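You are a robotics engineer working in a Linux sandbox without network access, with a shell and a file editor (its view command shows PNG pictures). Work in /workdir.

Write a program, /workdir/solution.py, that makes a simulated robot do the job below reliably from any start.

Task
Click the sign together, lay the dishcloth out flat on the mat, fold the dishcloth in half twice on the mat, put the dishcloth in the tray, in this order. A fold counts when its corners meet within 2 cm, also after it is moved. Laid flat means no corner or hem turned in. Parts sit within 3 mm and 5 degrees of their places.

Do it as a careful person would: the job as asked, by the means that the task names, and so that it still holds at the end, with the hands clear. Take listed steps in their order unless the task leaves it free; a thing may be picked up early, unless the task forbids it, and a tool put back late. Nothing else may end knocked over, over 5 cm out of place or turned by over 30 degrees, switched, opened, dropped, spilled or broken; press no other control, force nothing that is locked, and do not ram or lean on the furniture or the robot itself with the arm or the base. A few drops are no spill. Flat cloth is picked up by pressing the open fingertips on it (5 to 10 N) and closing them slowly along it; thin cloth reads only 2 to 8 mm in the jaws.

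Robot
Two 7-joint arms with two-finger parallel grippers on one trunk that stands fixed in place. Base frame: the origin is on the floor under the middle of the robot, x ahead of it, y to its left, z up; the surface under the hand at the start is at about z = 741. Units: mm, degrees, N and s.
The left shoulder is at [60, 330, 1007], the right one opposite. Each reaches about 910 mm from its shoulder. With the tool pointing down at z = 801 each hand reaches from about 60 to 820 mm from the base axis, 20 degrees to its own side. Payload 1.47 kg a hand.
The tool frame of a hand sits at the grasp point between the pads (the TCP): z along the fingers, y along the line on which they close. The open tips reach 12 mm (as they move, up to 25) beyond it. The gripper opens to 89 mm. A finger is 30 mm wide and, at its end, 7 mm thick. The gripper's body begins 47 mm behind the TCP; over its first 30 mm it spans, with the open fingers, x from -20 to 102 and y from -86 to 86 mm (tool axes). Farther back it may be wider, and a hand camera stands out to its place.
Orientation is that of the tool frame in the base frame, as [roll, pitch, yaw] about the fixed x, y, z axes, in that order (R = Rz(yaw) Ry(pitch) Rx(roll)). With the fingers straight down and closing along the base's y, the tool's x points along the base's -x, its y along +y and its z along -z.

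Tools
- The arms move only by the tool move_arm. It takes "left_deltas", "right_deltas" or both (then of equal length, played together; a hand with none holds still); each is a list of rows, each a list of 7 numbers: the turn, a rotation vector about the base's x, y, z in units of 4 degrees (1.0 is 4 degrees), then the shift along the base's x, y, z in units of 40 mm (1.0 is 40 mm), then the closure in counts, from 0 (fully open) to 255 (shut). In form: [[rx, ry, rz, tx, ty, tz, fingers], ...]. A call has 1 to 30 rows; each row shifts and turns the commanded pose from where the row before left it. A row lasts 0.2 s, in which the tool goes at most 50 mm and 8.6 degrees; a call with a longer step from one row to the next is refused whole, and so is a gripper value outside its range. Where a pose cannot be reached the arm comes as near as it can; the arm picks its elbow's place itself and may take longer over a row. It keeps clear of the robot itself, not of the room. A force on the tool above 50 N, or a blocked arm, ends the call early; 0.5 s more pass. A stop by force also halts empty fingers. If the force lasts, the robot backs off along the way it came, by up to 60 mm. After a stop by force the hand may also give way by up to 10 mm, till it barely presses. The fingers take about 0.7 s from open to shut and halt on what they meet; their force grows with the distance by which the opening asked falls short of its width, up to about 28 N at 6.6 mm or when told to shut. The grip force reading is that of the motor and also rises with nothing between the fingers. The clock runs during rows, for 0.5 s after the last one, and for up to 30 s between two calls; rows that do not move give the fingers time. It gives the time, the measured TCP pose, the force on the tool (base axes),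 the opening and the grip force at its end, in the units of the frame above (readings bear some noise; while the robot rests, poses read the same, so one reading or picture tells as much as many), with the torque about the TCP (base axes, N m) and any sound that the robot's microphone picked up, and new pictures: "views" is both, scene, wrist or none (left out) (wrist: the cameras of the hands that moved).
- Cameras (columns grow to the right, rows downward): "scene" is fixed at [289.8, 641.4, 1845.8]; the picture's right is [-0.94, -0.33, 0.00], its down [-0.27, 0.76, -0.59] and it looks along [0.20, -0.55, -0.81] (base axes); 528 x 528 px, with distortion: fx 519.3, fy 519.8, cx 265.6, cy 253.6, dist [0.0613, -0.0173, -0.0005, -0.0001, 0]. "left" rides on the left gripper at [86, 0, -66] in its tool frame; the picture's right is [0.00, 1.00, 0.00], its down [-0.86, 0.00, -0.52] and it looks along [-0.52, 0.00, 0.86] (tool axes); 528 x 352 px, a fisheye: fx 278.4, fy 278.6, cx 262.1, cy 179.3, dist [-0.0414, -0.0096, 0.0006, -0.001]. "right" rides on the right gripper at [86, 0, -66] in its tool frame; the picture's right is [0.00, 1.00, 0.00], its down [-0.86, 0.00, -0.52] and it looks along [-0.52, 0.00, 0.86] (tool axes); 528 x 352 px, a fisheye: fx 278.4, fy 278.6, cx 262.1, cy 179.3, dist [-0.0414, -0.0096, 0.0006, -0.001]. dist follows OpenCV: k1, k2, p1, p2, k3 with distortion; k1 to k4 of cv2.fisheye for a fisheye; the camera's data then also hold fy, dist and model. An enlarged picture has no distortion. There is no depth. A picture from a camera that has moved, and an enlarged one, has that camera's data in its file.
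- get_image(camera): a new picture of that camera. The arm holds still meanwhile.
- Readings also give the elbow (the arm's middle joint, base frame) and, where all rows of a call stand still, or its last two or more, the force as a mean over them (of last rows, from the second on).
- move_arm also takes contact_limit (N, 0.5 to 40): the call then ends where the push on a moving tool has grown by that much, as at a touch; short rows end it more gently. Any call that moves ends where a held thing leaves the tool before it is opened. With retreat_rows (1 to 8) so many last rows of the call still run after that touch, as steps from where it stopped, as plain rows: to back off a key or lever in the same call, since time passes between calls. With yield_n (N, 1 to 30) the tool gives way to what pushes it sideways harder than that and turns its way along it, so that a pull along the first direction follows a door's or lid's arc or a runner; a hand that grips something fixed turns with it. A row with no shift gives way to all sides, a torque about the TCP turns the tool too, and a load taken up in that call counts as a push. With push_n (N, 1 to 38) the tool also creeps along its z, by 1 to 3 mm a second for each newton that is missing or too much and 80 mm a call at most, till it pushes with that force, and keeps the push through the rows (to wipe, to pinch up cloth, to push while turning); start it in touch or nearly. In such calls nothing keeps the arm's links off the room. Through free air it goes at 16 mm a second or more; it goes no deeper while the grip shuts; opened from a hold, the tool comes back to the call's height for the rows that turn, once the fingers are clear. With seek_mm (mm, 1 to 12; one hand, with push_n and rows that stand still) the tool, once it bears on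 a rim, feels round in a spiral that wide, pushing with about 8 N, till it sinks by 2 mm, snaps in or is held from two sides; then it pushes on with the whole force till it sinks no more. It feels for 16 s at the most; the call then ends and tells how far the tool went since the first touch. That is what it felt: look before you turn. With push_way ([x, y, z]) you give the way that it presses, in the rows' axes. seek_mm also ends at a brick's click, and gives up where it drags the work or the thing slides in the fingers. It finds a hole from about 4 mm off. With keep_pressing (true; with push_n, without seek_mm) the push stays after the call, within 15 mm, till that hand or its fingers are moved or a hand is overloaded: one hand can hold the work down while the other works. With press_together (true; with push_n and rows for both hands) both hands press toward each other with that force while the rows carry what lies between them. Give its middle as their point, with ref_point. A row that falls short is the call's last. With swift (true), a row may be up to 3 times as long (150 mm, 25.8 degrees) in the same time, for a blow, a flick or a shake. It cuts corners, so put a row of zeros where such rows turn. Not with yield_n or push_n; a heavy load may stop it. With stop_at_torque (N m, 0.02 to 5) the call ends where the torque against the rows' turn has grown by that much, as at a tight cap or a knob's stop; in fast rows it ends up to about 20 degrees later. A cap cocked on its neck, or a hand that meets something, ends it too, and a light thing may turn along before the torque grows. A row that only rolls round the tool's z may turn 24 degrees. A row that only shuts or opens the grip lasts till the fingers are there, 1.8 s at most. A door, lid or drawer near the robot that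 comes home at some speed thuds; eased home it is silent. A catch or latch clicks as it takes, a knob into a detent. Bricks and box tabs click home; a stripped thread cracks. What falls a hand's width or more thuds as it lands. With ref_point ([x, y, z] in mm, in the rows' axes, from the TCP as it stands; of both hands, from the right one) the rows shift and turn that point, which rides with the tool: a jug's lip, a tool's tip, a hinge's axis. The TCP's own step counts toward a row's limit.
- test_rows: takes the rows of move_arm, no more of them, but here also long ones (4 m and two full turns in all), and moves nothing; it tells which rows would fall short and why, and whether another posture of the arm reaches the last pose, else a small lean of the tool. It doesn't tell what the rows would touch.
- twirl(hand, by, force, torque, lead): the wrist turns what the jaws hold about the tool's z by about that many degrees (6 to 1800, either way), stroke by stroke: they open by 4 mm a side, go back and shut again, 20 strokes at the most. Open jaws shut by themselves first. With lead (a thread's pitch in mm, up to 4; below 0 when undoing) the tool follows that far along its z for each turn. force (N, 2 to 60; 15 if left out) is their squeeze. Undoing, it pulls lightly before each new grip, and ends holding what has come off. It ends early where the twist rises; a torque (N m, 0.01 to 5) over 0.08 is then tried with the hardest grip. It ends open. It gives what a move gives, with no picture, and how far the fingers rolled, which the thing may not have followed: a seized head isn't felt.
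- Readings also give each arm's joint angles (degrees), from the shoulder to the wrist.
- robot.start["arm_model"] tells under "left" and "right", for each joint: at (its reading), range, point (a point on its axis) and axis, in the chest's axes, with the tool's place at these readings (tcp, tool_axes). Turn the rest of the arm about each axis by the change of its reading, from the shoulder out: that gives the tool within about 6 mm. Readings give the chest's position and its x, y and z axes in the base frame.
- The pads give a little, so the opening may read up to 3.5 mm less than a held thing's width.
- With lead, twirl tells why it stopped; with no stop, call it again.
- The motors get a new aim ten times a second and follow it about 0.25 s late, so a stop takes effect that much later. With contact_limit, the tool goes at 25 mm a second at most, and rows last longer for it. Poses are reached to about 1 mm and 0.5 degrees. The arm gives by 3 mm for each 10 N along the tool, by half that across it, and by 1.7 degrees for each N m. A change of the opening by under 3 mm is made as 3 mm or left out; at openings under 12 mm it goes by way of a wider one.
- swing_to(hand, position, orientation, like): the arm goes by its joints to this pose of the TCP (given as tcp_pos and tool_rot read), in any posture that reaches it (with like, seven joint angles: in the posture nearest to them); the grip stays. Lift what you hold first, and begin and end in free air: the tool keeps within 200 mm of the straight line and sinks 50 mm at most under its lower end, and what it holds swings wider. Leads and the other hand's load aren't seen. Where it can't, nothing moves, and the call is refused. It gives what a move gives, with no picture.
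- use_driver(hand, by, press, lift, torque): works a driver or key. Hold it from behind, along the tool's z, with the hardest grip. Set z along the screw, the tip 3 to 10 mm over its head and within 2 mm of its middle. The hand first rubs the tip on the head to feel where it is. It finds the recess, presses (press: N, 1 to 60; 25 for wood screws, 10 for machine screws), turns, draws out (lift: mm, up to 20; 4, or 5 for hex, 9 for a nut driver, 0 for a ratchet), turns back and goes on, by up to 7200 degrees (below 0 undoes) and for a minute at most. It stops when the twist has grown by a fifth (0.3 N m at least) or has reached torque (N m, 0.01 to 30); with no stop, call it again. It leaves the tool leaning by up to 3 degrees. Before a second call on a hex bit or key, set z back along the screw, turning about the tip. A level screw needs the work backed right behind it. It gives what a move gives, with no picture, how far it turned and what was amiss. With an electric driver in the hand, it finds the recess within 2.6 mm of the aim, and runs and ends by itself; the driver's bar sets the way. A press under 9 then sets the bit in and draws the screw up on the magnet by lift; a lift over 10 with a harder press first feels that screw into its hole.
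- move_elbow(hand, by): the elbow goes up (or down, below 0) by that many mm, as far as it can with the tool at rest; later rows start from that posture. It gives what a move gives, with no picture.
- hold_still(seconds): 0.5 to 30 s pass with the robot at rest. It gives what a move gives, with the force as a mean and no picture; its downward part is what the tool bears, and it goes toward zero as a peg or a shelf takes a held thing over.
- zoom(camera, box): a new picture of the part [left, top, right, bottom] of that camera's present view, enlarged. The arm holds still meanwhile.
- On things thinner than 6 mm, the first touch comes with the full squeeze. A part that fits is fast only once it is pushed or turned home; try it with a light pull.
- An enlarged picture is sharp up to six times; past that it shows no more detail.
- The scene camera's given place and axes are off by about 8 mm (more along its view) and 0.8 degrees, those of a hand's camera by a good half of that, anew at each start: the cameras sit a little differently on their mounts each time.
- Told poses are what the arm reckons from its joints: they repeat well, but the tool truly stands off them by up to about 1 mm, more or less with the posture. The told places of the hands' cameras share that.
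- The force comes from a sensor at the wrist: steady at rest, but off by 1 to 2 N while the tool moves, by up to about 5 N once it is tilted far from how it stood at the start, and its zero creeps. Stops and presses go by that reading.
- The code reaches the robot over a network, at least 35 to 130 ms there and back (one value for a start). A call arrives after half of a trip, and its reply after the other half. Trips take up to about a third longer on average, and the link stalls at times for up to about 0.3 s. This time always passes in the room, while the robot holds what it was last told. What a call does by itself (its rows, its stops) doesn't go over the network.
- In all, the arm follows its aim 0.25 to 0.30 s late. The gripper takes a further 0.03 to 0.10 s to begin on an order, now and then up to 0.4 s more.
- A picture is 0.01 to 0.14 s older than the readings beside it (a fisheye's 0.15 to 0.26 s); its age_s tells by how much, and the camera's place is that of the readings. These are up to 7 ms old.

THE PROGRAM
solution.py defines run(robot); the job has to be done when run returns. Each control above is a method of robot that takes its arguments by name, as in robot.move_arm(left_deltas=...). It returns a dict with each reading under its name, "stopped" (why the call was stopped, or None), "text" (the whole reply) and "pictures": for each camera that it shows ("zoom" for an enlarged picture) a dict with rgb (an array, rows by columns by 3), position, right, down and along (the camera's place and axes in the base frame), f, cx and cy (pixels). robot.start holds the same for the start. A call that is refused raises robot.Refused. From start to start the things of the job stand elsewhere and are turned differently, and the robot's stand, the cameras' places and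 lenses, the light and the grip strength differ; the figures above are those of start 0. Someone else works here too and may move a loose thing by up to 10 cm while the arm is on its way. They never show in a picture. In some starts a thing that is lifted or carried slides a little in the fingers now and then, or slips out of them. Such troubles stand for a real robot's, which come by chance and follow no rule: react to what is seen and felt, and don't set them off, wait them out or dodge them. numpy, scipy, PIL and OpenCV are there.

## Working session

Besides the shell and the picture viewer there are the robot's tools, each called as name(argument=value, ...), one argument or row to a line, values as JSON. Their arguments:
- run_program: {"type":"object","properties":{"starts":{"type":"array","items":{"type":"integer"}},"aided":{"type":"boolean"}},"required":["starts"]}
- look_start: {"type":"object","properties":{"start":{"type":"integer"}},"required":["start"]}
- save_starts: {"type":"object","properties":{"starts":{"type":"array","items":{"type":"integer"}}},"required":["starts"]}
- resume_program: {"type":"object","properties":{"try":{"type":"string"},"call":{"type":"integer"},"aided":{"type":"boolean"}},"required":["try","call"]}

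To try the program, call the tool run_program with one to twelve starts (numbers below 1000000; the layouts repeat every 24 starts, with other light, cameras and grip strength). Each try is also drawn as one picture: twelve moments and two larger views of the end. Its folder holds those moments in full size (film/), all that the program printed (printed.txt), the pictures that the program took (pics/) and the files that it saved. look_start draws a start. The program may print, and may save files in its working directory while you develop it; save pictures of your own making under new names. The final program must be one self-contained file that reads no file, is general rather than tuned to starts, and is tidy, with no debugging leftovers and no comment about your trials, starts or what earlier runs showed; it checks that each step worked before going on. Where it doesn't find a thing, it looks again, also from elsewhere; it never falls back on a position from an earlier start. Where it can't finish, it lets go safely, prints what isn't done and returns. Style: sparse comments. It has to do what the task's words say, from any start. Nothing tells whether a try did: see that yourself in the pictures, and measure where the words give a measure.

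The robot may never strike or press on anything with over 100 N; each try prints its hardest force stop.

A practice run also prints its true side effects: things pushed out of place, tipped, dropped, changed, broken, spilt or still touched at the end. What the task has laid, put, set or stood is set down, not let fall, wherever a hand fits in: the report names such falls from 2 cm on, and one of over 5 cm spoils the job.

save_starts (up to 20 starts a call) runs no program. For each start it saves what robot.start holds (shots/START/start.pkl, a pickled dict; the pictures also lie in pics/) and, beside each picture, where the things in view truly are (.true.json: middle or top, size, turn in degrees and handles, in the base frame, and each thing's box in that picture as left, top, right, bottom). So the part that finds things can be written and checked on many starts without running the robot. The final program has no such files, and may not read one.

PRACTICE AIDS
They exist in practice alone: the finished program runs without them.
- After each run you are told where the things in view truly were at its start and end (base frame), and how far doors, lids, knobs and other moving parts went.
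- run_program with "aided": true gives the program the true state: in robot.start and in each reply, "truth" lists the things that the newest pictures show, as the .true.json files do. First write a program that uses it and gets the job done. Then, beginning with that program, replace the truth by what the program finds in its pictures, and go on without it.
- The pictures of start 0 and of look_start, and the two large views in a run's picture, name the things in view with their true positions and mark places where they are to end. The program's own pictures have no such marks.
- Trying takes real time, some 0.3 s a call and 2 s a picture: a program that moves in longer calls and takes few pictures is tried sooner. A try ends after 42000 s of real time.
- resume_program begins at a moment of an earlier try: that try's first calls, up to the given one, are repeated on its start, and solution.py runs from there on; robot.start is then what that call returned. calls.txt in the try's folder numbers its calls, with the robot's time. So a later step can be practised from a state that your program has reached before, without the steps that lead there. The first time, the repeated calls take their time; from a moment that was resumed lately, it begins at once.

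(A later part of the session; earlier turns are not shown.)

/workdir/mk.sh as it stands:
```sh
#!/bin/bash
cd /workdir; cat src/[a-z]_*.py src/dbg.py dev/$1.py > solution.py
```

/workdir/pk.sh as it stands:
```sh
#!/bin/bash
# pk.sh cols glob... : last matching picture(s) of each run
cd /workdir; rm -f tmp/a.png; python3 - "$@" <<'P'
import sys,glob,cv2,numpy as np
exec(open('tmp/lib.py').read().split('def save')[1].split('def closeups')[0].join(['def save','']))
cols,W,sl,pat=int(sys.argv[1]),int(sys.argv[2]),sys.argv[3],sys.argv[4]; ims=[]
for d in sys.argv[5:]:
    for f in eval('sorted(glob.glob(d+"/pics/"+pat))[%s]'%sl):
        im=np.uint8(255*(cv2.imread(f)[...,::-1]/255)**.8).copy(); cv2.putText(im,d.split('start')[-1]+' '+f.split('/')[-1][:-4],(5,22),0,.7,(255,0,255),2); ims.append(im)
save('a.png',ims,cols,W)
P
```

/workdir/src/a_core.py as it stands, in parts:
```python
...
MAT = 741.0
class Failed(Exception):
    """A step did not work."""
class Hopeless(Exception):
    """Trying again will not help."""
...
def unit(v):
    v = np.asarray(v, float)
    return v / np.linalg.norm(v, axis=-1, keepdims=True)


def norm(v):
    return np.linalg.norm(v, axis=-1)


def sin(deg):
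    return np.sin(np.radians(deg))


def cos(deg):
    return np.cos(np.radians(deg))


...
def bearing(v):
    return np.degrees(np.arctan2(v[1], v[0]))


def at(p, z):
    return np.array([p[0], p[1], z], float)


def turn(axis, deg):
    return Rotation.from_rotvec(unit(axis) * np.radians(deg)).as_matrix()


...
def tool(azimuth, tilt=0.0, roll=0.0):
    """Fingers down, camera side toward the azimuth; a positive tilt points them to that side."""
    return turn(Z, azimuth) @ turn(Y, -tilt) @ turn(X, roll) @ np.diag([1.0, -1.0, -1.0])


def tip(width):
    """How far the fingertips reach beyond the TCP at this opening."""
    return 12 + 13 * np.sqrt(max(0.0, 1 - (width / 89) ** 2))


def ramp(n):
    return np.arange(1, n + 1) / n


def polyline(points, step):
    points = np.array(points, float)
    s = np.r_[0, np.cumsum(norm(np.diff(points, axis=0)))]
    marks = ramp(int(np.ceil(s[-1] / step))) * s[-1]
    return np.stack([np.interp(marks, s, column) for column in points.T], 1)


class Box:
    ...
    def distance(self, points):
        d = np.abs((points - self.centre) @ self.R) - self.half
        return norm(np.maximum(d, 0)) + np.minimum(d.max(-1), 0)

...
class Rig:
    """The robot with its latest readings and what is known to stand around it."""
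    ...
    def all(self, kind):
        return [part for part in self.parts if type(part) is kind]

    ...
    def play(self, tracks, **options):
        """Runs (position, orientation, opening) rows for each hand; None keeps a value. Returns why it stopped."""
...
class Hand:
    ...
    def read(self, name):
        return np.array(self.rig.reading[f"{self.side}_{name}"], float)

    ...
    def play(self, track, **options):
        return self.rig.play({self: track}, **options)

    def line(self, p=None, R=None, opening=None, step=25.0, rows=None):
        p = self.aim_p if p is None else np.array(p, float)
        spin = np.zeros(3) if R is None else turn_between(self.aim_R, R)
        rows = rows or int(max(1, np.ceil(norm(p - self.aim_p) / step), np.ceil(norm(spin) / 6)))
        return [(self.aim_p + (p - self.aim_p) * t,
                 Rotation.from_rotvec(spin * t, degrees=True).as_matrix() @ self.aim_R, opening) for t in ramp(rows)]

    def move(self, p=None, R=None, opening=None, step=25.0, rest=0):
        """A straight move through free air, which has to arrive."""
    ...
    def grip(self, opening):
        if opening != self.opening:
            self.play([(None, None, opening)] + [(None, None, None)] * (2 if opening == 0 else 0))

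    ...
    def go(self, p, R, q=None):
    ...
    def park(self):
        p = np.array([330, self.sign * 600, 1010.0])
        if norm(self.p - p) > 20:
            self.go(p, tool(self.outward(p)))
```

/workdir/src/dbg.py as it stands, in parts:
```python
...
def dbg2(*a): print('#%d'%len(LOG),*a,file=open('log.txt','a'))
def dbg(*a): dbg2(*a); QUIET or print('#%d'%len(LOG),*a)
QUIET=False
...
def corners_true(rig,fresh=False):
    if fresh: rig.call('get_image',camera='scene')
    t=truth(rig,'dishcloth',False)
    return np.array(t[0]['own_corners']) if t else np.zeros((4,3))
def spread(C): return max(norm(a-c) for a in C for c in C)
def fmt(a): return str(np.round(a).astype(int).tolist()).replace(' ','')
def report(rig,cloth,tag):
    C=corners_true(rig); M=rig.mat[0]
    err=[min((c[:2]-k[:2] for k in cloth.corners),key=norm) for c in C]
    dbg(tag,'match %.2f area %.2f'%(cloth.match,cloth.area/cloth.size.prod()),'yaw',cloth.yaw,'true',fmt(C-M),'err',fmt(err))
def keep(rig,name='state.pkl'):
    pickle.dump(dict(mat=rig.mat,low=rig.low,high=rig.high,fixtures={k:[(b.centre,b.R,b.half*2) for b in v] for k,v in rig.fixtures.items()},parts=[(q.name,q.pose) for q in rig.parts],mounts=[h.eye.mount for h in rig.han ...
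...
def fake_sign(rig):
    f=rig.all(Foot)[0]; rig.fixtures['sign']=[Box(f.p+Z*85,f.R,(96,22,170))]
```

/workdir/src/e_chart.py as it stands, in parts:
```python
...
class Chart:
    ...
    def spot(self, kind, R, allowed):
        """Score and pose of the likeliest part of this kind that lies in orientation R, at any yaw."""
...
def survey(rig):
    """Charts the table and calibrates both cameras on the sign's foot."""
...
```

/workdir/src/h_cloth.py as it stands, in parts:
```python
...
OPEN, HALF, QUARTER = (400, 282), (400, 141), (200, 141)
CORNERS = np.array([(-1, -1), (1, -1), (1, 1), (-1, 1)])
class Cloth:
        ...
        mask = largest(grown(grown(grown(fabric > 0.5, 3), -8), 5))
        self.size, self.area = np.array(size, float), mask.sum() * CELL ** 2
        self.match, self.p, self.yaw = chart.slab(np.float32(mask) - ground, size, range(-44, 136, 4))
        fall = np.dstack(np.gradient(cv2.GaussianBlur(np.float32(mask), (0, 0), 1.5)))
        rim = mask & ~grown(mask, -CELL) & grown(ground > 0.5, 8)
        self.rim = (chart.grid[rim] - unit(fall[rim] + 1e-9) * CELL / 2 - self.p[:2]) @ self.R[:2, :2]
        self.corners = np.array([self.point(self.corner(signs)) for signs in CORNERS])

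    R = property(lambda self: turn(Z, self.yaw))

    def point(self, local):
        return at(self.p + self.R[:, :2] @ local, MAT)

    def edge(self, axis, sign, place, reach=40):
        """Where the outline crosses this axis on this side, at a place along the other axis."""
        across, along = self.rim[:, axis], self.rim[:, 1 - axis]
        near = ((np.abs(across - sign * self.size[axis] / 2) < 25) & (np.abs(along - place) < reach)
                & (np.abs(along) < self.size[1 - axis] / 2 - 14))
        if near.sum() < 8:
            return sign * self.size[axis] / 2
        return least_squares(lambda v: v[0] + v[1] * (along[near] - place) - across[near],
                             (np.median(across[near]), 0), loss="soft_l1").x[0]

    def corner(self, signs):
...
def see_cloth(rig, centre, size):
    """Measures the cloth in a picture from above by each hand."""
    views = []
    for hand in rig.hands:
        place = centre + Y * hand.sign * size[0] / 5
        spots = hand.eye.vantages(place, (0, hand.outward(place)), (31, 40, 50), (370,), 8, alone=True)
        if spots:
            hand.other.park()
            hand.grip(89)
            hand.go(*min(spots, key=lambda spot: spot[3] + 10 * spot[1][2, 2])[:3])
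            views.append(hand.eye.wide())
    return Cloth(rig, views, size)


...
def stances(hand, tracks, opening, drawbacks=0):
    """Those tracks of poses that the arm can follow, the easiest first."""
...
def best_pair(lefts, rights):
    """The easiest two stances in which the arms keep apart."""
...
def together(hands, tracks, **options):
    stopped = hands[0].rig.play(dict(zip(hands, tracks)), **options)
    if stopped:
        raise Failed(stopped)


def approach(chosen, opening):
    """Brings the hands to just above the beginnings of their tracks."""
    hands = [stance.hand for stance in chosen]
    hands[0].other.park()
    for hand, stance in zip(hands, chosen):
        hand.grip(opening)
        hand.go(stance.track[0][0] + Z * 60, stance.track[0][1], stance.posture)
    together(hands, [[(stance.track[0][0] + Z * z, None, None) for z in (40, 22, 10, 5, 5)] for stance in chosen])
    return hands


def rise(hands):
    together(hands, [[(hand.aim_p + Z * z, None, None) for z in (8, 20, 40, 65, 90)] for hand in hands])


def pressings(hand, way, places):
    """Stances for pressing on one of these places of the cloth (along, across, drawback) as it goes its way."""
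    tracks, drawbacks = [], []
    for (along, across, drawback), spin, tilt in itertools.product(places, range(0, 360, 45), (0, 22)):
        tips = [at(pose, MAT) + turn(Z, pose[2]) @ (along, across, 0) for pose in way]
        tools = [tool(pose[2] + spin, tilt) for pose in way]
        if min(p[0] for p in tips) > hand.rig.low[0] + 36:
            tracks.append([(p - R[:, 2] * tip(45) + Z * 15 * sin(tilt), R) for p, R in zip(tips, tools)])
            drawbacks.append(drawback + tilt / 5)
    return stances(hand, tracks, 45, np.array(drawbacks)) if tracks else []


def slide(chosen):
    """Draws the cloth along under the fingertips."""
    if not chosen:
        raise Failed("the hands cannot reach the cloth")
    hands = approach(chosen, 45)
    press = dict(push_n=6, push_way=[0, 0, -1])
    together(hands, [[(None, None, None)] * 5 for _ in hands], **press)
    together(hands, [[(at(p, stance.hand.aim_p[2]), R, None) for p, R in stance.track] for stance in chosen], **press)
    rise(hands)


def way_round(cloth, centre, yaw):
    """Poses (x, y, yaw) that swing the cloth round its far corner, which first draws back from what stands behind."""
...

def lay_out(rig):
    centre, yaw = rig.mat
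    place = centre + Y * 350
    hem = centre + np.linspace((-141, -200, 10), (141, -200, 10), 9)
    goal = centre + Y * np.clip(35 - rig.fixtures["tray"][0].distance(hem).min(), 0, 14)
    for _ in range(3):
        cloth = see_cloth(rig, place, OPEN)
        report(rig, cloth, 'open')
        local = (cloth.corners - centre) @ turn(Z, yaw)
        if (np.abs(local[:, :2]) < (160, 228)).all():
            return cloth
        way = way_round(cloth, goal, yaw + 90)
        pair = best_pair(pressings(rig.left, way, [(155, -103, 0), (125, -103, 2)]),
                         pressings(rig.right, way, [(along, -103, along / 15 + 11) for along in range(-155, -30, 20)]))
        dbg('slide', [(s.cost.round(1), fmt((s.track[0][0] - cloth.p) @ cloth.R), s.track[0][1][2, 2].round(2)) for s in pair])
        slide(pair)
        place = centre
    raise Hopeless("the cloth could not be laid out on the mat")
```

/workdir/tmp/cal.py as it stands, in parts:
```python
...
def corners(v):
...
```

View /workdir/tmp/a.png

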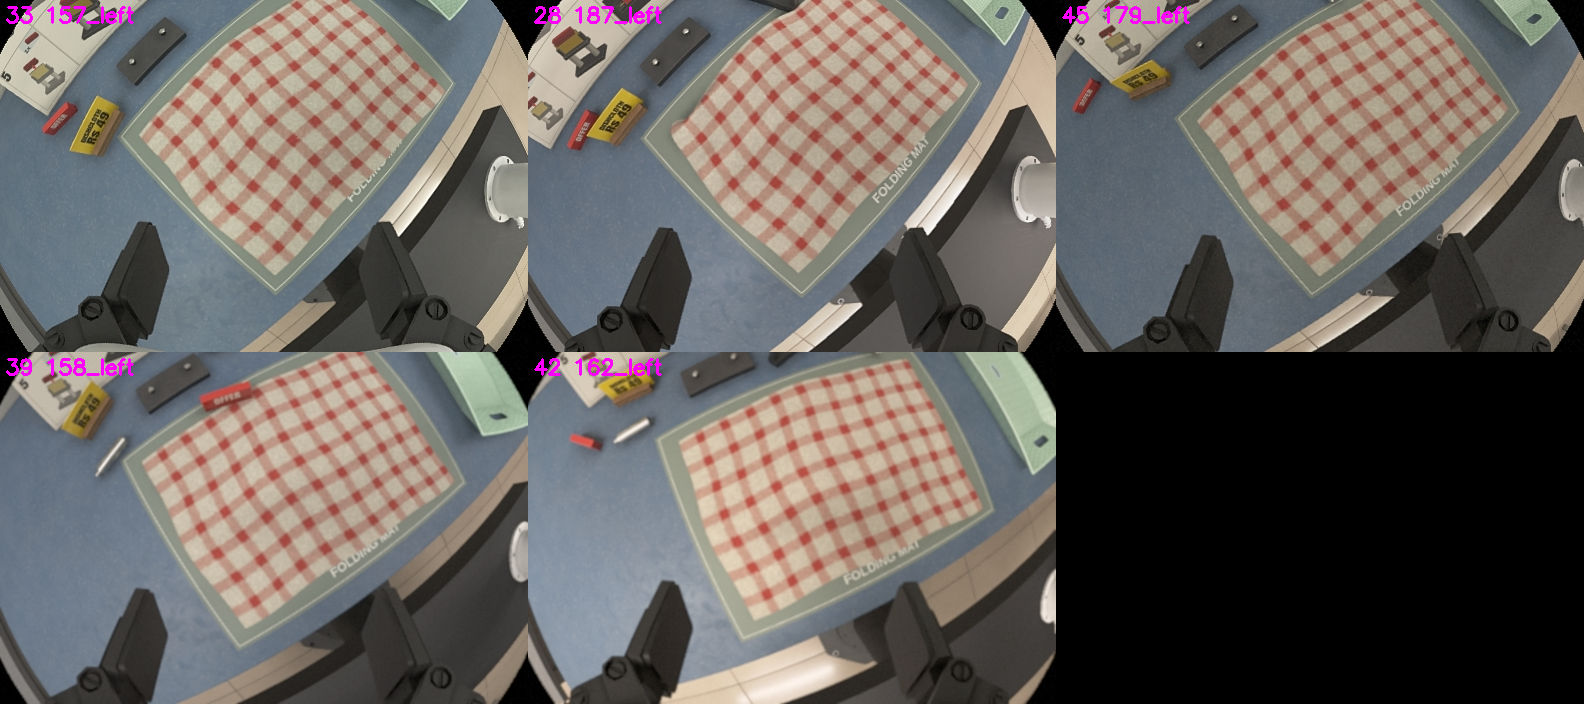

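```bash
cd /workdir && grep -h "CFG" runs/03[4-8]_start12/printed.txt; python3 - <<'E'
s=open('src/h_cloth.py').read()
s=s.replace('''(31, 40, 50), (370,), 8, alone=True)''','''(31, 40, 50), (400,), 12, alone=True)''')
s=s.replace("key=lambda spot: spot[3] + 10 * spot[1][2, 2])","key=lambda spot: spot[3] + 10 * spot[1][2, 2] + 4 * abs(spot[1][1, 0]))")
s=s.replace('''    hands = [stance.hand for stance in chosen]
    hands[0].other.park()
    for hand, stance in zip(hands, chosen):
        hand.grip(opening)
        hand.go(stance.track[0][0] + Z * 60, stance.track[0][1], stance.posture)
''','''    if not chosen:
        raise Failed("the hands cannot reach the cloth")
    hands = [stance.hand for stance in chosen]
    order = sorted(chosen, key=lambda stance: stance.hand.sign * stance.track[0][0][1])
    order[0].hand.other.park()
    for stance in order:
        stance.hand.grip(opening)
        stance.hand.go(stance.track[0][0] + Z * 60, stance.track[0][1], stance.posture)
''')
s=s.replace('''    if not chosen:
        raise Failed("the hands cannot reach the cloth")
    hands = approach(chosen, 45)
''','''    hands = approach(chosen, 45)
''')
s=s.replace("drawbacks.append(drawback + tilt / 5)","drawbacks.append(drawback + tilt / 3)")
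i=s.index("def lay_out(rig):")
s=s[:i]+'''def swing_round(rig, cloth, centre, yaw):
    way = way_round(cloth, centre, yaw)
    pair = best_pair(pressings(rig.left, way, [(160, -105, 0), (125, -105, 3)]),
                     pressings(rig.right, way, [(along, -105, along / 15 + 11) for along in range(-155, -30, 20)]))
    dbg('slide', [(float(s.cost.round(1)), fmt((s.track[0][0] - cloth.p) @ cloth.R)) for s in pair])
    slide(pair)


def square_up(rig, cloth, centre, yaw):
    """Draws the two corners of one long edge to their places, which pulls the rest straight."""
    R = turn(Z, yaw)
    misses = CORNERS * OPEN / 2 - ((cloth.corners - centre) @ R)[:, :2]
    pair = max(((1, 0), (2, 3)), key=lambda pair: sum(norm(misses[i]) + misses[i, 1] * CORNERS[i, 1] for i in pair))
    choices = []
    for hand, i in zip(rig.hands, pair):
        begin = cloth.corners[i] - R[:, :2] @ (CORNERS[i] * 36)
        end = begin + R[:, :2] @ (misses[i] + CORNERS[i] * (2, 0))
        choices.append(pressings(hand, np.linspace(at(begin, yaw), at(end, yaw), 8), [(0, 0, 0)]))
    dbg('square', pair, fmt(misses))
    slide(best_pair(*choices))


def lay_out(rig):
    centre, yaw = rig.mat
    place = centre + Y * 350
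    hem = centre + np.linspace((-141, -200, 10), (141, -200, 10), 9)
    goal = centre + Y * np.clip(35 - rig.fixtures["tray"][0].distance(hem).min(), 0, 14)
    for _ in range(6):
        cloth = see_cloth(rig, place, OPEN)
        report(rig, cloth, 'open')
        on_mat = (np.abs((cloth.corners - centre) @ turn(Z, yaw))[:, :2] < (160, 226)).all()
        if on_mat and cloth.warp < 7:
            return cloth
        if norm(cloth.p - goal) > 45 or abs(cloth.yaw - yaw - 90) > 12:
            swing_round(rig, cloth, goal, yaw + 90)
        else:
            square_up(rig, cloth, goal, yaw + 90)
        place = centre
    raise Hopeless("the cloth could not be laid out on the mat")
'''
s=s.replace('''    R = property(lambda self: turn(Z, self.yaw))
''','''    R = property(lambda self: turn(Z, self.yaw))

    @property
    def warp(self):
        """How far the worst corner lies from that of a true rectangle."""
        ideal, seen = (CORNERS * self.size / 2) @ (1, 1j), (self.corners - self.corners.mean(0)) @ (1, 1j, 0)
        return np.abs(seen - ideal * np.exp(1j * np.angle(np.vdot(ideal, seen)))).max()
''')
open('src/h_cloth.py','w').write(s)
open('src/i_fold.py','w').write('''

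# ---------------------------------------------------------------- folding

def held_still(hands, rows, opening=None):
    return [[(None, None, opening)] * rows for _ in hands]


def fold_lengthwise(rig, cloth):
    """Pinches both ends of the middle line, lifts the cloth till it hangs double and lays it down toward the robot."""
    ends = (cloth.corners[1] + cloth.corners[2]) / 2, (cloth.corners[0] + cloth.corners[3]) / 2
    along = unit(ends[0] - ends[1])
    near = np.cross(Z, along)
    travel = 136 + (ends[0] + ends[1] - 2 * rig.mat[0]) / 2 @ -near
    back = travel - 276
    lift = [(0, 151 * t) for t in ramp(12)] + [(back * (1 - cos(180 * t)) / 2, 151) for t in ramp(12)] + [(back, 151)] * 3
    lay = polyline([(back, 151), (back + 20, 141), (back + 160, 101), (back + 251, 4)], 16)
    choices = []
    for hand, end in zip(rig.hands, ends):
        p = end - along * hand.sign * 22 + Z * tip(50)
        choices.append(stances(hand, [[(p + near * d + Z * z, tool(bearing(along) + spin)) for d, z in [(0, 0), *lift, *lay]]
                                      for spin in (0, 180)], 50))
    hands = approach(best_pair(*choices), 50)
    closing = [(None, None, 50)] * 5 + [(None, None, 50 * (1 - t)) for t in ramp(8)] + [(None, None, 0)] * 2
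    together(hands, [closing, closing], push_n=6)
    dbg('pinch', [float(hand.width) for hand in hands])
    starts = [hand.aim_p for hand in hands]
    for path in (lift, lay):
        together(hands, [[(p + near * d + Z * z, None, None) for d, z in path] for p in starts])
    together(hands, [[(hand.aim_p + near * w / 2, None, w) for w in (10, 20, 30, 40, 50, 50)] for hand in hands])
    rise(hands)


def scoop(stance, outward, bite, thickness, force=11, dt=2.5):
    """Takes all layers at an edge: one finger holds them down while the other, bearing on the mat, sweeps them up."""
    hand, opening, (p, R), axis = stance.hand, bite + 8, stance.track[0], np.cross(outward, Z)
    roll = np.degrees(thickness / (opening + 7))
    approach([stance], opening)
    hand.play(hand.line(R=turn(axis, -roll) @ R) + [(None, None, None)] * 3)
    idle, unloaded = hand.torque, hand.force
    for _ in range(4):
        together([hand], [[(None, turn(axis, -roll) @ R, None)] * 6], push_n=force)
        load = hand.force - unloaded
        lever = (1000 * (hand.torque - idle) @ axis - tip(opening) * load @ outward) / max(load[2], 3)
        dbg2('lever %.1f roll %.2f' % (lever, roll), hand.p)
        if abs(lever - 5) < 4:
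            break
        roll += (5 - lever) / 29
    start = hand.aim_p
    sweep = [(start - outward * opening / 2 * t, turn(axis, -roll - dt * t) @ R, opening * (1 - t)) for t in ramp(10)]
    together([hand], [sweep + [(None, None, 0)] * 6], push_n=force)
    dbg('scoop', float(hand.width))
    hand.move(hand.aim_p + Z * 30 - outward * 3, R, step=8)


def fold_across(rig, strip):
    """Scoops up the left end, draws the strip straight and turns that end over onto the other."""
    c = CFG
    hand, along, far = rig.left, strip.R[:, 0], -strip.R[:, 1]
    side = strip.edge(1, -1, 170) + c['a']
    edge = strip.point((strip.edge(0, 1, side, 25), side))
    p = edge - along * (c['d'] / 2 - 4) + Z * tip(c['d'] + 8)
    choices = stances(hand, [[(p + along * d + Z * 2, tool(bearing(far) + spin)) for d in (0, 130, -230)] for spin in (0, 180)], 40)
    scoop(choices[0], along, c['d'], 2.0)
    R = hand.aim_R
    hand.move(hand.aim_p + along * c['drag'] + Z * 10, step=14)
    peek(rig, 'dragged')
    C = corners_true(rig); C = C[np.argsort(C[:, 1])[:2]]
    begin = hand.aim_p + R[:, 2] * 25
    end = at(C.mean(0), MAT + c['rel']) - far * c['a1'] + along * c['d1']
    axis, arc = np.cross(along, Z), []
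    for t in ramp(28):
        leaning = turn(axis, c['t1'] * t) @ R
        arc.append((begin + (end - begin) * (1 - cos(180 * t)) / 2 + Z * c['H'] * sin(180 * t) - leaning[:, 2] * 25, leaning, None))
    together([hand], [arc])
    peek(rig, 'turned')
    start = hand.aim_p
    release = [(start + (Z * sin(c['t1']) - along) * w / 2, None, w) for w in (12, 20, 30, 40, 50, 60, 70, 70)]
    together([hand], [release + [(release[-1][0] - along * d + Z * z, None, None) for d, z in ((8, 1), (16, 3), (24, 8), (30, 16), (35, 30))]])
    rise([hand])
''')
E
cat >> src/dbg.py <<'E'
CFG=dict(a=55,d=32,drag=130,rel=14,a1=49,d1=45,t1=15,H=125)
def peek(rig,tag,zoom=None):
    C=corners_true(rig,True); dbg(tag,fmt(C-rig.mat[0]),'spread %.0f'%spread(C) if spread(C)<100 else '')
    return C
E
cat > dev/e44.py <<'E'
def uncover(rig): dbg('UNCOVER')
def run(robot):
    global QUIET; QUIET=True
    rig=Rig(robot); survey(rig); fake_sign(rig); keep(rig); QUIET=False
    try:
        cloth=lay_out(rig); dbg('FLAT'); fold_lengthwise(rig,cloth)
        strip=see_cloth(rig,rig.mat[0]-X*65,HALF); report(rig,strip,'strip')
        fold_across(rig,strip)
        q=see_cloth(rig,rig.mat[0]-X*65,QUARTER); report(rig,q,'quarter'); peek(rig,'done')
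    except (Failed,Hopeless) as why: print('FAILED',why)
    for h in rig.hands: h.park()
    dbg('end')
E
./mk.sh e44
```

```text
CFG d=28,rel=12,t1=15,H=125
CFG a=55,d=32,d1=36,rel=14,t1=15,H=125
CFG y=-54,d=36,th=4,F=10,dt=0,Lh=180,end=70,rel=12
CFG a=55,a1=48,d=32,d1=45,rel=14,t1=15,H=125
CFG a=50,d=38,th=4.5,F=11,dt=2,Lh=180,end=70,rel=12
```

run_program(
  starts=[33,35,28,42],
  aided=true,
)

```text
start 33: the program ran to its end; ended at 315 s after 183 calls; force stops 0; side effects: none; picture: runs/066_start33/film.png
truly, at the start (base frame, mm): card frame middle [617.0, -348.0, 769.0], turned 26.0 degrees; offer card middle [626.0, 85.0, 778.0], turned -78.0 degrees; header clip middle [719.0, 137.0, 755.0], turned -104.0 degrees; sign post middle [661.0, -264.0, 749.0], turned -124.0 degrees; sign post middle [740.0, -372.0, 749.0], turned -28.0 degrees; dishcloth middle [470.0, 277.0, 741.0], its own corners [[259.0, 416.0, 741.0], [270.0, 134.0, 741.0], [672.0, 145.0, 741.0], [661.0, 426.0, 741.0]], 100% lying open; mat top [440.0, -150.0, 741.0], turned -90.0 degrees; show tray top [560.0, -562.0, 744.0], turned -90.0 degrees; tray middle [560.0, -562.0, 771.0], turned -90.0 degrees
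truly, at the end (base frame, mm): card frame middle [617.0, -348.0, 769.0], turned 26.0 degrees; offer card middle [626.0, 85.0, 778.0], turned -78.0 degrees; header clip middle [719.0, 137.0, 755.0], turned -104.0 degrees; sign post middle [661.0, -264.0, 749.0], turned -124.0 degrees; sign post middle [740.0, -372.0, 749.0], turned -28.0 degrees; dishcloth middle [366.0, -118.0, 748.0], its own corners [[434.0, -208.0, 743.0], [436.0, -198.0, 744.0], [421.0, -233.0, 745.0], [420.0, -136.0, 747.0]], 28% lying open; mat top [440.0, -150.0, 741.0], turned -90.0 degrees; show tray top [560.0, -562.0, 744.0], turned -90.0 degrees; tray middle [560.0, -562.0, 771.0], turned -90.0 degrees
#113 open match 0.93 area 0.95 yaw 1.5 true [[-181,564,0],[-170,282,0],[232,293,0],[221,574,0]] err [[-4,-1],[-4,-1],[-3,-3],[5,-1]]
#113 slide [(5.8, '[125,-105,24]'), (2.2, '[-135,-105,24]')]
#133 open match 0.94 area 0.97 yaw 88.5 true [[-149,-202,1],[130,-200,1],[140,195,1],[-140,199,1]] err [[1,2],[1,-1],[-2,-3],[-1,0]]
#133 FLAT
#141 pinch [2.3, 2.9]
#156 strip match 0.93 area 0.99 yaw 88.0 true [[3,-208,2],[5,-198,3],[17,200,2],[18,195,1]] err [[-2,2],[0,12],[-4,-3],[-3,-8]]
#164 scoop 3.6
#168 dragged [[-11,-73,2],[-8,-63,3],[5,312,27],[3,325,0]] 
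#170 turned [[-6,-60,2],[-4,-50,3],[-26,-4,21],[-26,20,30]] spread 87
#181 quarter match 0.89 area 0.99 yaw 90.0 true [[-6,-60,2],[-4,-50,3],[-19,-85,4],[-20,12,6]] err [[-4,22],[-2,32],[-17,-3],[-18,94]]
#182 done [[-6,-60,2],[-4,-50,3],[-19,-85,4],[-20,12,6]] spread 97
#183 end

start 35: the program ran to its end; ended at 320 s after 188 calls; force stops 0; side effects: none; picture: runs/066_start35/film.png
truly, at the start (base frame, mm): card frame middle [715.0, -44.0, 768.0], turned 104.0 degrees; offer card middle [625.0, 317.0, 778.0], turned -119.0 degrees; header clip middle [758.0, 407.0, 755.0], turned -20.0 degrees; sign post middle [694.0, -169.0, 749.0], turned -71.0 degrees; sign post middle [615.0, 53.0, 750.0], turned -17.0 degrees; dishcloth middle [400.0, 460.0, 739.0], its own corners [[233.0, 651.0, 740.0], [225.0, 379.0, 673.0], [556.0, 276.0, 742.0], [623.0, 549.0, 741.0]], 99% lying open; mat top [440.0, 50.0, 741.0], turned -90.0 degrees; show tray top [565.0, -367.0, 744.0], turned -94.0 degrees; tray middle [565.0, -367.0, 771.0], turned -94.0 degrees; card block middle [623.0, 318.0, 750.0], turned -119.0 degrees; sign foot middle [665.0, 150.0, 752.0], turned -90.0 degrees
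truly, at the end (base frame, mm): card frame middle [715.0, -44.0, 768.0], turned 104.0 degrees; offer card middle [625.0, 317.0, 778.0], turned -119.0 degrees; header clip middle [758.0, 407.0, 755.0], turned -20.0 degrees; sign post middle [694.0, -169.0, 749.0], turned -71.0 degrees; sign post middle [615.0, 53.0, 750.0], turned -17.0 degrees; dishcloth middle [375.0, 76.0, 749.0], its own corners [[433.0, -26.0, 742.0], [438.0, -18.0, 744.0], [407.0, -32.0, 742.0], [379.0, 73.0, 757.0]], 27% lying open; mat top [440.0, 50.0, 741.0], turned -90.0 degrees; show tray top [565.0, -367.0, 744.0], turned -94.0 degrees; tray middle [565.0, -367.0, 771.0], turned -94.0 degrees
#118 open match 0.83 area 0.85 yaw -14.5 true [[-207,599,-1],[-215,327,-68],[116,224,1],[183,497,0]] err [[-8,-2],[56,3],[2,0],[3,-6]]
#118 slide [(3.0, '[160,-105,24]'), (14.4, '[-75,-114,28]')]
#139 open match 0.94 area 0.97 yaw 89.5 true [[-144,-207,1],[137,-205,1],[139,191,1],[-142,192,1]] err [[2,1],[-2,0],[-2,-3],[0,-1]]
#139 FLAT
#145 pinch [2.4, 2.4]
#160 strip match 0.93 area 0.98 yaw 90.0 true [[8,-211,2],[12,-205,3],[12,194,2],[13,192,1]] err [[-7,4],[-3,10],[-3,-3],[-2,-5]]
#168 scoop 3.2
#172 dragged [[-7,-84,2],[-3,-78,3],[5,285,69],[6,314,14]] 
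#174 turned [[-7,-77,2],[-2,-70,3],[-27,-70,22],[-61,27,29]] 
#185 quarter match 0.91 area 0.97 yaw 86.0 true [[-7,-78,1],[-2,-70,3],[-33,-84,1],[-61,21,16]] err [[-7,-1],[-2,7],[-33,-7],[-61,98]]
#186 done [[-7,-78,1],[-2,-70,3],[-33,-84,1],[-61,21,16]] 
#188 end

start 28: the program ran to its end; ended at 367 s after 198 calls; force stops 0; side effects: none; picture: runs/066_start28/film.png
truly, at the start (base frame, mm): card frame middle [619.0, -209.0, 769.0], turned 18.0 degrees; offer card middle [644.0, 78.0, 778.0], turned -92.0 degrees; header clip middle [706.0, 148.0, 755.0], turned 96.0 degrees; sign post middle [659.0, -328.0, 749.0], turned 115.0 degrees; sign post middle [742.0, -320.0, 749.0], turned -153.0 degrees; dishcloth middle [402.0, 270.0, 739.0], its own corners [[249.0, 472.0, 741.0], [223.0, 204.0, 671.0], [547.0, 77.0, 742.0], [631.0, 345.0, 741.0]], 100% lying open; mat top [440.0, -150.0, 741.0], turned -90.0 degrees; show tray top [490.0, -585.0, 744.0], turned -92.0 degrees; card block middle [642.0, 78.0, 750.0], turned -92.0 degrees; sign foot middle [665.0, -50.0, 752.0], turned -90.0 degrees
truly, at the end (base frame, mm): card frame middle [620.0, -209.0, 769.0], turned 18.0 degrees; offer card middle [644.0, 78.0, 778.0], turned -92.0 degrees; header clip middle [706.0, 148.0, 755.0], turned 96.0 degrees; sign post middle [659.0, -328.0, 749.0], turned 115.0 degrees; sign post middle [742.0, -320.0, 749.0], turned -153.0 degrees; dishcloth middle [397.0, -114.0, 747.0], its own corners [[462.0, -206.0, 743.0], [464.0, -200.0, 744.0], [466.0, -214.0, 747.0], [468.0, -205.0, 753.0]], 28% lying open; mat top [440.0, -150.0, 741.0], turned -90.0 degrees; show tray top [490.0, -585.0, 744.0], turned -92.0 degrees; tray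 middle [490.0, -585.0, 771.0], turned -92.0 degrees
#107 open match 0.84 area 0.86 yaw -18.5 true [[-191,620,0],[-217,352,-70],[107,225,1],[191,493,0]] err [[-7,2],[57,4],[3,2],[2,0]]
#107 slide [(8.1, '[166,-99,28]'), (9.1, '[-35,-105,24]')]
#127 open match 0.88 area 0.93 yaw 87.5 true [[-158,-198,1],[124,-194,1],[137,184,1],[-140,202,1]] err [[3,1],[-2,2],[-4,-5],[-1,2]]
#127 square (1, 0) [[-4,-15],[11,0],[0,2],[-1,-20]]
#148 open match 0.92 area 0.96 yaw 90.5 true [[-140,-203,1],[139,-196,1],[136,196,1],[-143,200,1]] err [[2,2],[-2,3],[-3,-1],[0,2]]
#148 FLAT
#156 pinch [2.6, 2.6]
#171 strip match 0.91 area 0.97 yaw 90.0 true [[11,-202,2],[13,-196,3],[9,200,3],[10,201,1]] err [[-5,4],[-3,10],[-4,0],[-3,1]]
#179 scoop 7.7
#183 dragged [[22,-65,2],[25,-59,3],[11,306,50],[9,312,45]] 
#185 turned [[22,-58,2],[24,-52,3],[26,-12,23],[25,-8,20]] spread 53
#196 quarter match 0.98 area 1.05 yaw 90.0 true [[22,-58,2],[24,-52,3],[26,-66,6],[28,-57,12]] err [[-11,9],[-9,15],[-7,1],[-5,10]]
#197 done [[22,-58,2],[24,-52,3],[26,-66,6],[28,-57,12]] spread 14
#198 end

start 42: the program ran to its end; ended at 189 s after 122 calls; force stops 0; side effects: none; picture: runs/066_start42/film.png
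truly, at the start (base frame, mm): card frame middle [701.0, 24.0, 768.0], turned 112.0 degrees; offer card middle [765.0, 291.0, 778.0], turned -102.0 degrees; header clip middle [727.0, 407.0, 755.0], turned -135.0 degrees; sign post middle [688.0, 312.0, 749.0], turned -3.0 degrees; sign post middle [674.0, -82.0, 750.0], turned 31.0 degrees; dishcloth middle [455.0, 448.0, 739.0], its own corners [[269.0, 574.0, 696.0], [268.0, 294.0, 726.0], [664.0, 328.0, 741.0], [637.0, 608.0, 741.0]], 100% lying open; mat top [490.0, 50.0, 741.0], turned -90.0 degrees; show tray top [561.0, -386.0, 744.0], turned -88.0 degrees; tray middle [561.0, -386.0, 771.0], turned -88.0 degrees
truly, at the end (base frame, mm): card frame middle [701.0, 24.0, 768.0], turned 112.0 degrees; offer card middle [765.0, 291.0, 778.0], turned -102.0 degrees; header clip middle [727.0, 407.0, 755.0], turned -135.0 degrees; sign post middle [688.0, 312.0, 749.0], turned -3.0 degrees; sign post middle [674.0, -82.0, 750.0], turned 31.0 degrees; dishcloth middle [455.0, 448.0, 739.0], its own corners [[269.0, 574.0, 696.0], [268.0, 294.0, 726.0], [664.0, 328.0, 741.0], [637.0, 608.0, 741.0]], 100% lying open; mat top [490.0, 50.0, 741.0], turned -90.0 degrees; show tray top [561.0, -386.0, 744.0], turned -88.0 degrees; tray middle [561.0, -386.0, 771.0], turned -88.0 degrees
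FAILED swing_to was refused: it found no way there; nothing moved
#119 end
```

```bash
cd /workdir && for r in runs/0{08,09,1?,2?,30,31,32,33,34,35,36,37,38}_start12; do echo "-- $r: $(grep -E '^CFG|^pinch|^lever' $r/printed.txt | sed -E 's/\[[^]]*\]//g' | tr '\n' ';' | tr -s ' ' | cut -c1-230) W: $(grep -oE ' w [0-9.]+ [0-9.]+ q' $r/printed.txt | awk '{print $2}' | tr '\n' ' '| cut -c1-50)"; done; for s in 33 35 28; do grep -E "lever" runs/066_start$s/log.txt; done; cat dev/e22.py dev/e23.py | cut -c1-220
```

```text
-- runs/008_start12: pinch right w 0.0;pinch left w 0.0; W: 
-- runs/009_start12: pinch right w 0.0;pinch right w 2.4;pinch right w 0.0;pinch right w 2.4;pinch right w 3.7;pinch right w 0.0;pinch right w 1.7;pinch right w 5.1; W: 
-- runs/010_start12: pinch right w 2.4;pinch left w 3.1; W: 
-- runs/011_start12: pinch right w 2.4;pinch left w 2.4; W: 
-- runs/012_start12: pinch left w 10.9; W: 
-- runs/013_start12: pinch right w 2.4;pinch left w 2.4; W: 
-- runs/014_start12: pinch right w 4.4;pinch right w 4.8;pinch right w 0.0;pinch right w 0.0;pinch right w 6.1; W: 
-- runs/015_start12: pinch right w 5.4; W: 
-- runs/016_start12: pinch right w 2.4;pinch left w 2.4;pinch left w 2.4;pinch right w 5.4; W: 88.4 88.7 88.7 88.7 
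-- runs/017_start12:  W: 
-- runs/018_start12: pinch right w 2.4;pinch left w 2.4;pinch left w 4.8;pinch right w 2.7; W: 
-- runs/019_start12: CFG w=80,F=6,n=16;pinch left w 4.4;pinch right w 4.1; W: 
-- runs/020_start12: CFG w=66,F=9,n=20;pinch left w 13.9;pinch right w 4.1; W: 
-- runs/021_start12: CFG seq=; W: 2.4 5.4 2.4 2.4 
-- runs/022_start12: CFG seq=,a=35; W: 11.9 4.1 4.1 
-- runs/023_start12: CFG p=(50,7,8),lift=; W: 5.1 3.7 3.7 3.7 
-- runs/024_start12: CFG w=55,F=7,a=62; W: 3.1 3.1 
-- runs/025_start12: CFG d=36,F=8,a=65,t0=4,t1=-45,H=130,rel=10; W: 46.9 7.1 2.0 2.0 
-- runs/026_start12: CFG d=42,F=9,a=55,t0=1,t1=-45,H=130,rel=10; W: 52.7 2.4 2.4 2.4 
-- runs/027_start12: CFG e=55,lift=; W: 50.3 2.4 2.0 2.0 
-- runs/028_start12: CFG e=65,d=24,r=0,lift=(-5,65,25),go=1,w=55,a=80,dep=22,up=15,a1=62,dep1=22,rel=10,t1=0,H=130; W: 34.3 2.0 2.0 54.7 3.1 3.1 3.1 
-- runs/029_start12: pinch right w 2.4;pinch left w 2.4; W: 
-- runs/030_start12: CFG e=65,d=24,lift=(0,-20,62,12,-25),go=1,w=60,tw=0,t0=45,a=65,dep=24,z=6,up=15,a1=62,dep1=22,rel=10,t1=0,H=130; W: 34.3 2.4 2.4 59.8 3.1 2.4 2.4 
-- runs/031_start12: CFG e=65,d=24,lift=(0,-22,68,14,35),go=1,w=60,tw=-20,t0=45,a=58,dep=26,z=12,up=15,a1=62,dep1=22,rel=10,t1=0,H=130; W: 34.3 2.4 2.4 59.8 0.0 0.0 0.0 
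-- runs/032_start12: CFG d=44,a=55,t0=2.7,F=11,lev=5,k=1,dt=2.5;lever 24.807017109144567 t0 2.7;lever 15.168324351848733 t0 2.204824572271386;lever 8.199046756118658 t0 1.9506164634751677; W: 52.0 52.7 52.7 52.7 25.2 7.5 6.5 6.5 
-- runs/033_start12: CFG Lh=356,y0=130,k=1.1,a=55,d=44,rel=9; W: 
-- runs/034_start12: CFG d=28,rel=12,t1=15,H=125; W: 6.5 6.5 
-- runs/035_start12: CFG a=55,d=32,d1=36,rel=14,t1=15,H=125;lever 6.5 t0 2.44 z 766.1; W: 7.5 7.1 
-- runs/036_start12: CFG y=-54,d=36,th=4,F=10,dt=0,Lh=180,end=70,rel=12;lever 11.2 t0 4.49 z 765.7;lever 5.5 t0 4.28 z 765.9; W: 11.9 3.7 3.7 3.7 
-- runs/037_start12: CFG a=55,a1=48,d=32,d1=45,rel=14,t1=15,H=125;lever 6.5 t0 2.44 z 766.1; W: 7.5 7.1 
-- runs/038_start12: CFG a=50,d=38,th=4.5,F=11,dt=2,Lh=180,end=70,rel=12;lever 12.4 t0 4.86 z 766.3;lever 10.9 t0 4.61 z 766.3;lever 8.2 t0 4.40 z 766.2; W: 4.1 3.1 3.1 4.4 
#163 lever 5.7 roll 2.44 [406.   42.5 766. ]
#167 lever 6.6 roll 2.44 [400.8 237.  766.2]
#178 lever 3.0 roll 2.44 [398.8  42.1 766.1]
def run(robot):
    b=Bot(robot); c=nextcfg()
    C=snap(b,'start'); M=np.array(b.truth('mat')[0]['top'])
    A=(C[0]+C[1])[:2]/2; B=(C[2]+C[3])[:2]/2; ey=unit(B-A); ex=np.array([ey[1],-ey[0]]); L=np.linalg.norm(B-A)
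    yaw=np.degrees(np.arctan2(ex[1],ex[0])); U=np.r_[ey,0]; XX=np.r_[ex,0]; X=-XX; Z=np.array([0,0,1.]); B=np.r_[B,742]
    def RR(t): return rotv(XX,t)@down(yaw+180)   # t>0: fingers point along +ey
    h='right'; w=c['d']+10; g=gr(w); R=down(yaw+90); P=B+X*(138+10-w/2)-U*c['e']; n=8
    b.swing('left',B+X*70+U*150+Z*70,down(-90,45)); b.swing(h,P+Z*110,R)
    path(b,**{h:[(P-R[:,2]*(tip(w)+k),R,g) for k in (50,30,15,6)]})
    path(b,**{h:[(None,None,g)]*5},push_n=7); b.show(h); S=b.cmd[h][0]
    path(b,**{h:[(S-X*w/2*t*c.get('k',1),None,gr(w*(1-t))) for t in np.arange(1,n+1)/n]+[(None,None,255)]*5},push_n=7); b.show(h)
    b.zoom('left',B+X*70+Z*20,200); S=b.cmd[h][0]+R[:,2]*25
    dx,dy,dz,pi,ro=c['lift']; tr=[]
    for t in np.arange(1,11)/10:
        R1=rotv(U,-ro*t)@rotv(XX,pi*t)@R; tr.append((S+X*dx*t+U*dy*t*t+Z*dz*t-R1[:,2]*25,R1,255))
    path(b,**{h:tr}); b.show(h); b.zoom('left',B+X*70+Z*30,200); C1=snap(b,'up')
    if not c.get('go'): return
    h='left'; w=c['w']; g=gr(w); R=rotv(U,c['tw'])@RR(-c['t0']); v=R[:,1]*np.sign(R[2,1]); T=np.r_[(C1[2]+C1[3])[:2]/2,742]+X*c['a']-U*c['dep']+Z*c['z']
    def tcp(T,w): return T+v*w/2-R[:,2]*tip(w)
    b.swing(h,tcp(T+U*70+Z*40,w),R); path(b,**{h:[(tcp(T+U*y+Z*z,w),R,g) for y,z in ((60,20),(55,5),(50,0),(40,0),(30,0),(20,0),(10,0),(0,0),(0,0))]}); b.show(h)
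    b.zoom(h,b.pose(h)[0],160)
    path(b,**{h:[(tcp(T+Z*c['up']*t,w*(1-t)),R,gr(w*(1-t))) for t in np.arange(1,7)/6]+[(None,None,255)]*6}); b.show(h); b.zoom(h,b.pose(h)[0],160)
    r='right'; path(b,**{r:[(None,None,gr(30))]*2+[(b.cmd[r][0]-b.cmd[r][1][:,2]*z,None,None) for z in (15,35,60,90)]})
    b.move(r,b.cmd[r][0]+[0,-450,60],down(90),step=45)
    C2=snap(b,'held'); b.zoom(h,b.pose(h)[0],200)
    T0=T+Z*c['up']; T1=np.r_[A,742]+X*c['a1']+U*c['dep1']+Z*c['rel']; tr=[]
    for t in np.arange(1,29)/28:
        a=np.pi*t; R=rotv(U,c['tw']*max(0,1-3*t))@RR(-c['t0']*(1-t)+c['t1']*t); p=T0+(T1-T0)*(1-np.cos(a))/2+Z*c['H']*np.sin(a); tr.append((p-R[:,2]*25,R,255))
    path(b,**{h:tr[:14]}); b.show(h); snap(b,'mid'); b.zoom(h,b.pose(h)[0]-[0,0,40],200)
    path(b,**{h:tr[14:]}); b.show(h); snap(b,'end'); b.zoom(h,b.pose(h)[0],200)
    path(b,**{h:[(b.cmd[h][0]-U*x/2,None,gr(x)) for x in (10,20,30,40)]})
    path(b,**{h:[(b.cmd[h][0]-R[:,2]*z,None,None) for z in (8,16,30,50,80,110)]})
    b.move(h,[C[0,0]-70,C[0,1]+80,900],down(180,-15),grip=0); b.zoom(h,C[0]+[-70,90,0],300)
    C=snap(b,'done'); print(C-C.mean(0),spread(C))
def run(robot):
    b=Bot(robot); c=nextcfg()
    C=snap(b,'start'); M=np.array(b.truth('mat')[0]['top'])
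    A=(C[0]+C[1])[:2]/2; B=(C[2]+C[3])[:2]/2; ey=unit(B-A); ex=np.array([ey[1],-ey[0]]); L=np.linalg.norm(B-A)
    yaw=np.degrees(np.arctan2(ex[1],ex[0])); U=np.r_[ey,0]; XX=np.r_[ex,0]; X=-XX; Z=np.array([0,0,1.]); B=np.r_[B,742]
    def RR(t): return rotv(XX,t)@down(yaw+180)   # t>0: fingers point along +ey
    h='left'; d=c['d']; w=d+8; g=gr(w); t0=c['t0']; R=RR(-t0); n=c.get('n',10); P=B+X*c['a']-U*(d-w/2); F=c['F']
    b.swing(h,P+Z*110,R)
    path(b,**{h:[(P-R[:,2]*(tip(w)+k),R,g) for k in (50,30,15,6)]+[(None,None,g)]*3}); T0=np.array(b.last[h+'_wrist_torque']); b.show(h)
    path(b,**{h:[(None,None,g)]*6},push_n=F); b.show(h)
    for i in range(3):
        T=np.array(b.last[h+'_wrist_torque'])-T0; Fo=np.array(b.last[h+'_ft_force'])
        lev=((T@XX)*1000-tip(w)*(Fo@U))/Fo[2]; print('lever',lev,'t0',t0)
        e=c['lev']-lev
        if abs(e)<5: break
        t0+=e/20*0.5; R=RR(-t0)
        path(b,**{h:[(None,R,g)]+[(None,None,g)]*4},push_n=F); b.show(h)
    b.zoom(h,P,130)
    S=b.cmd[h][0]; k=c['k']
    tr=[(S-U*w/2*t*k,RR(-t0-c['dt']*t),gr(w*(1-t))) for t in np.arange(1,n+1)/n]
    path(b,**{h:tr[:n//2]},push_n=F); b.show(h); b.zoom(h,P,130)
    path(b,**{h:tr[n//2:]+[(None,None,255)]*6},push_n=F); b.show(h); b.zoom(h,P,130)
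    b.move(h,b.cmd[h][0]+Z*40,RR(0),step=8); b.show(h); b.zoom(h,P+Z*30,150); snap(b,'up')
    b.move(h,b.cmd[h][0]+Z*110-U*40,step=15); b.show(h); b.zoom(h,P+Z*100,220); snap(b,'up')
```

```bash
cd /workdir && ls runs/032_start12/pics/*zoom.png runs/038_start12/pics/*zoom.png runs/036_start12/pics/*zoom.png | tr '\n' ' '; ./pk.sh 5 1700 ":5" "*zoom.png" runs/032_start12 runs/036_start12 runs/038_start12
```

```text
runs/032_start12/pics/053_zoom.png runs/032_start12/pics/055_zoom.png runs/032_start12/pics/058_zoom.png runs/032_start12/pics/060_zoom.png runs/032_start12/pics/063_zoom.png runs/036_start12/pics/078_zoom.png runs/036_start12/pics/082_zoom.png runs/036_start12/pics/088_zoom.png runs/036_start12/pics/091_zoom.png runs/036_start12/pics/094_zoom.png runs/036_start12/pics/098_zoom.png runs/038_start12/pics/078_zoom.png runs/038_start12/pics/082_zoom.png runs/038_start12/pics/089_zoom.png runs/038_start12/pics/093_zoom.png 
```

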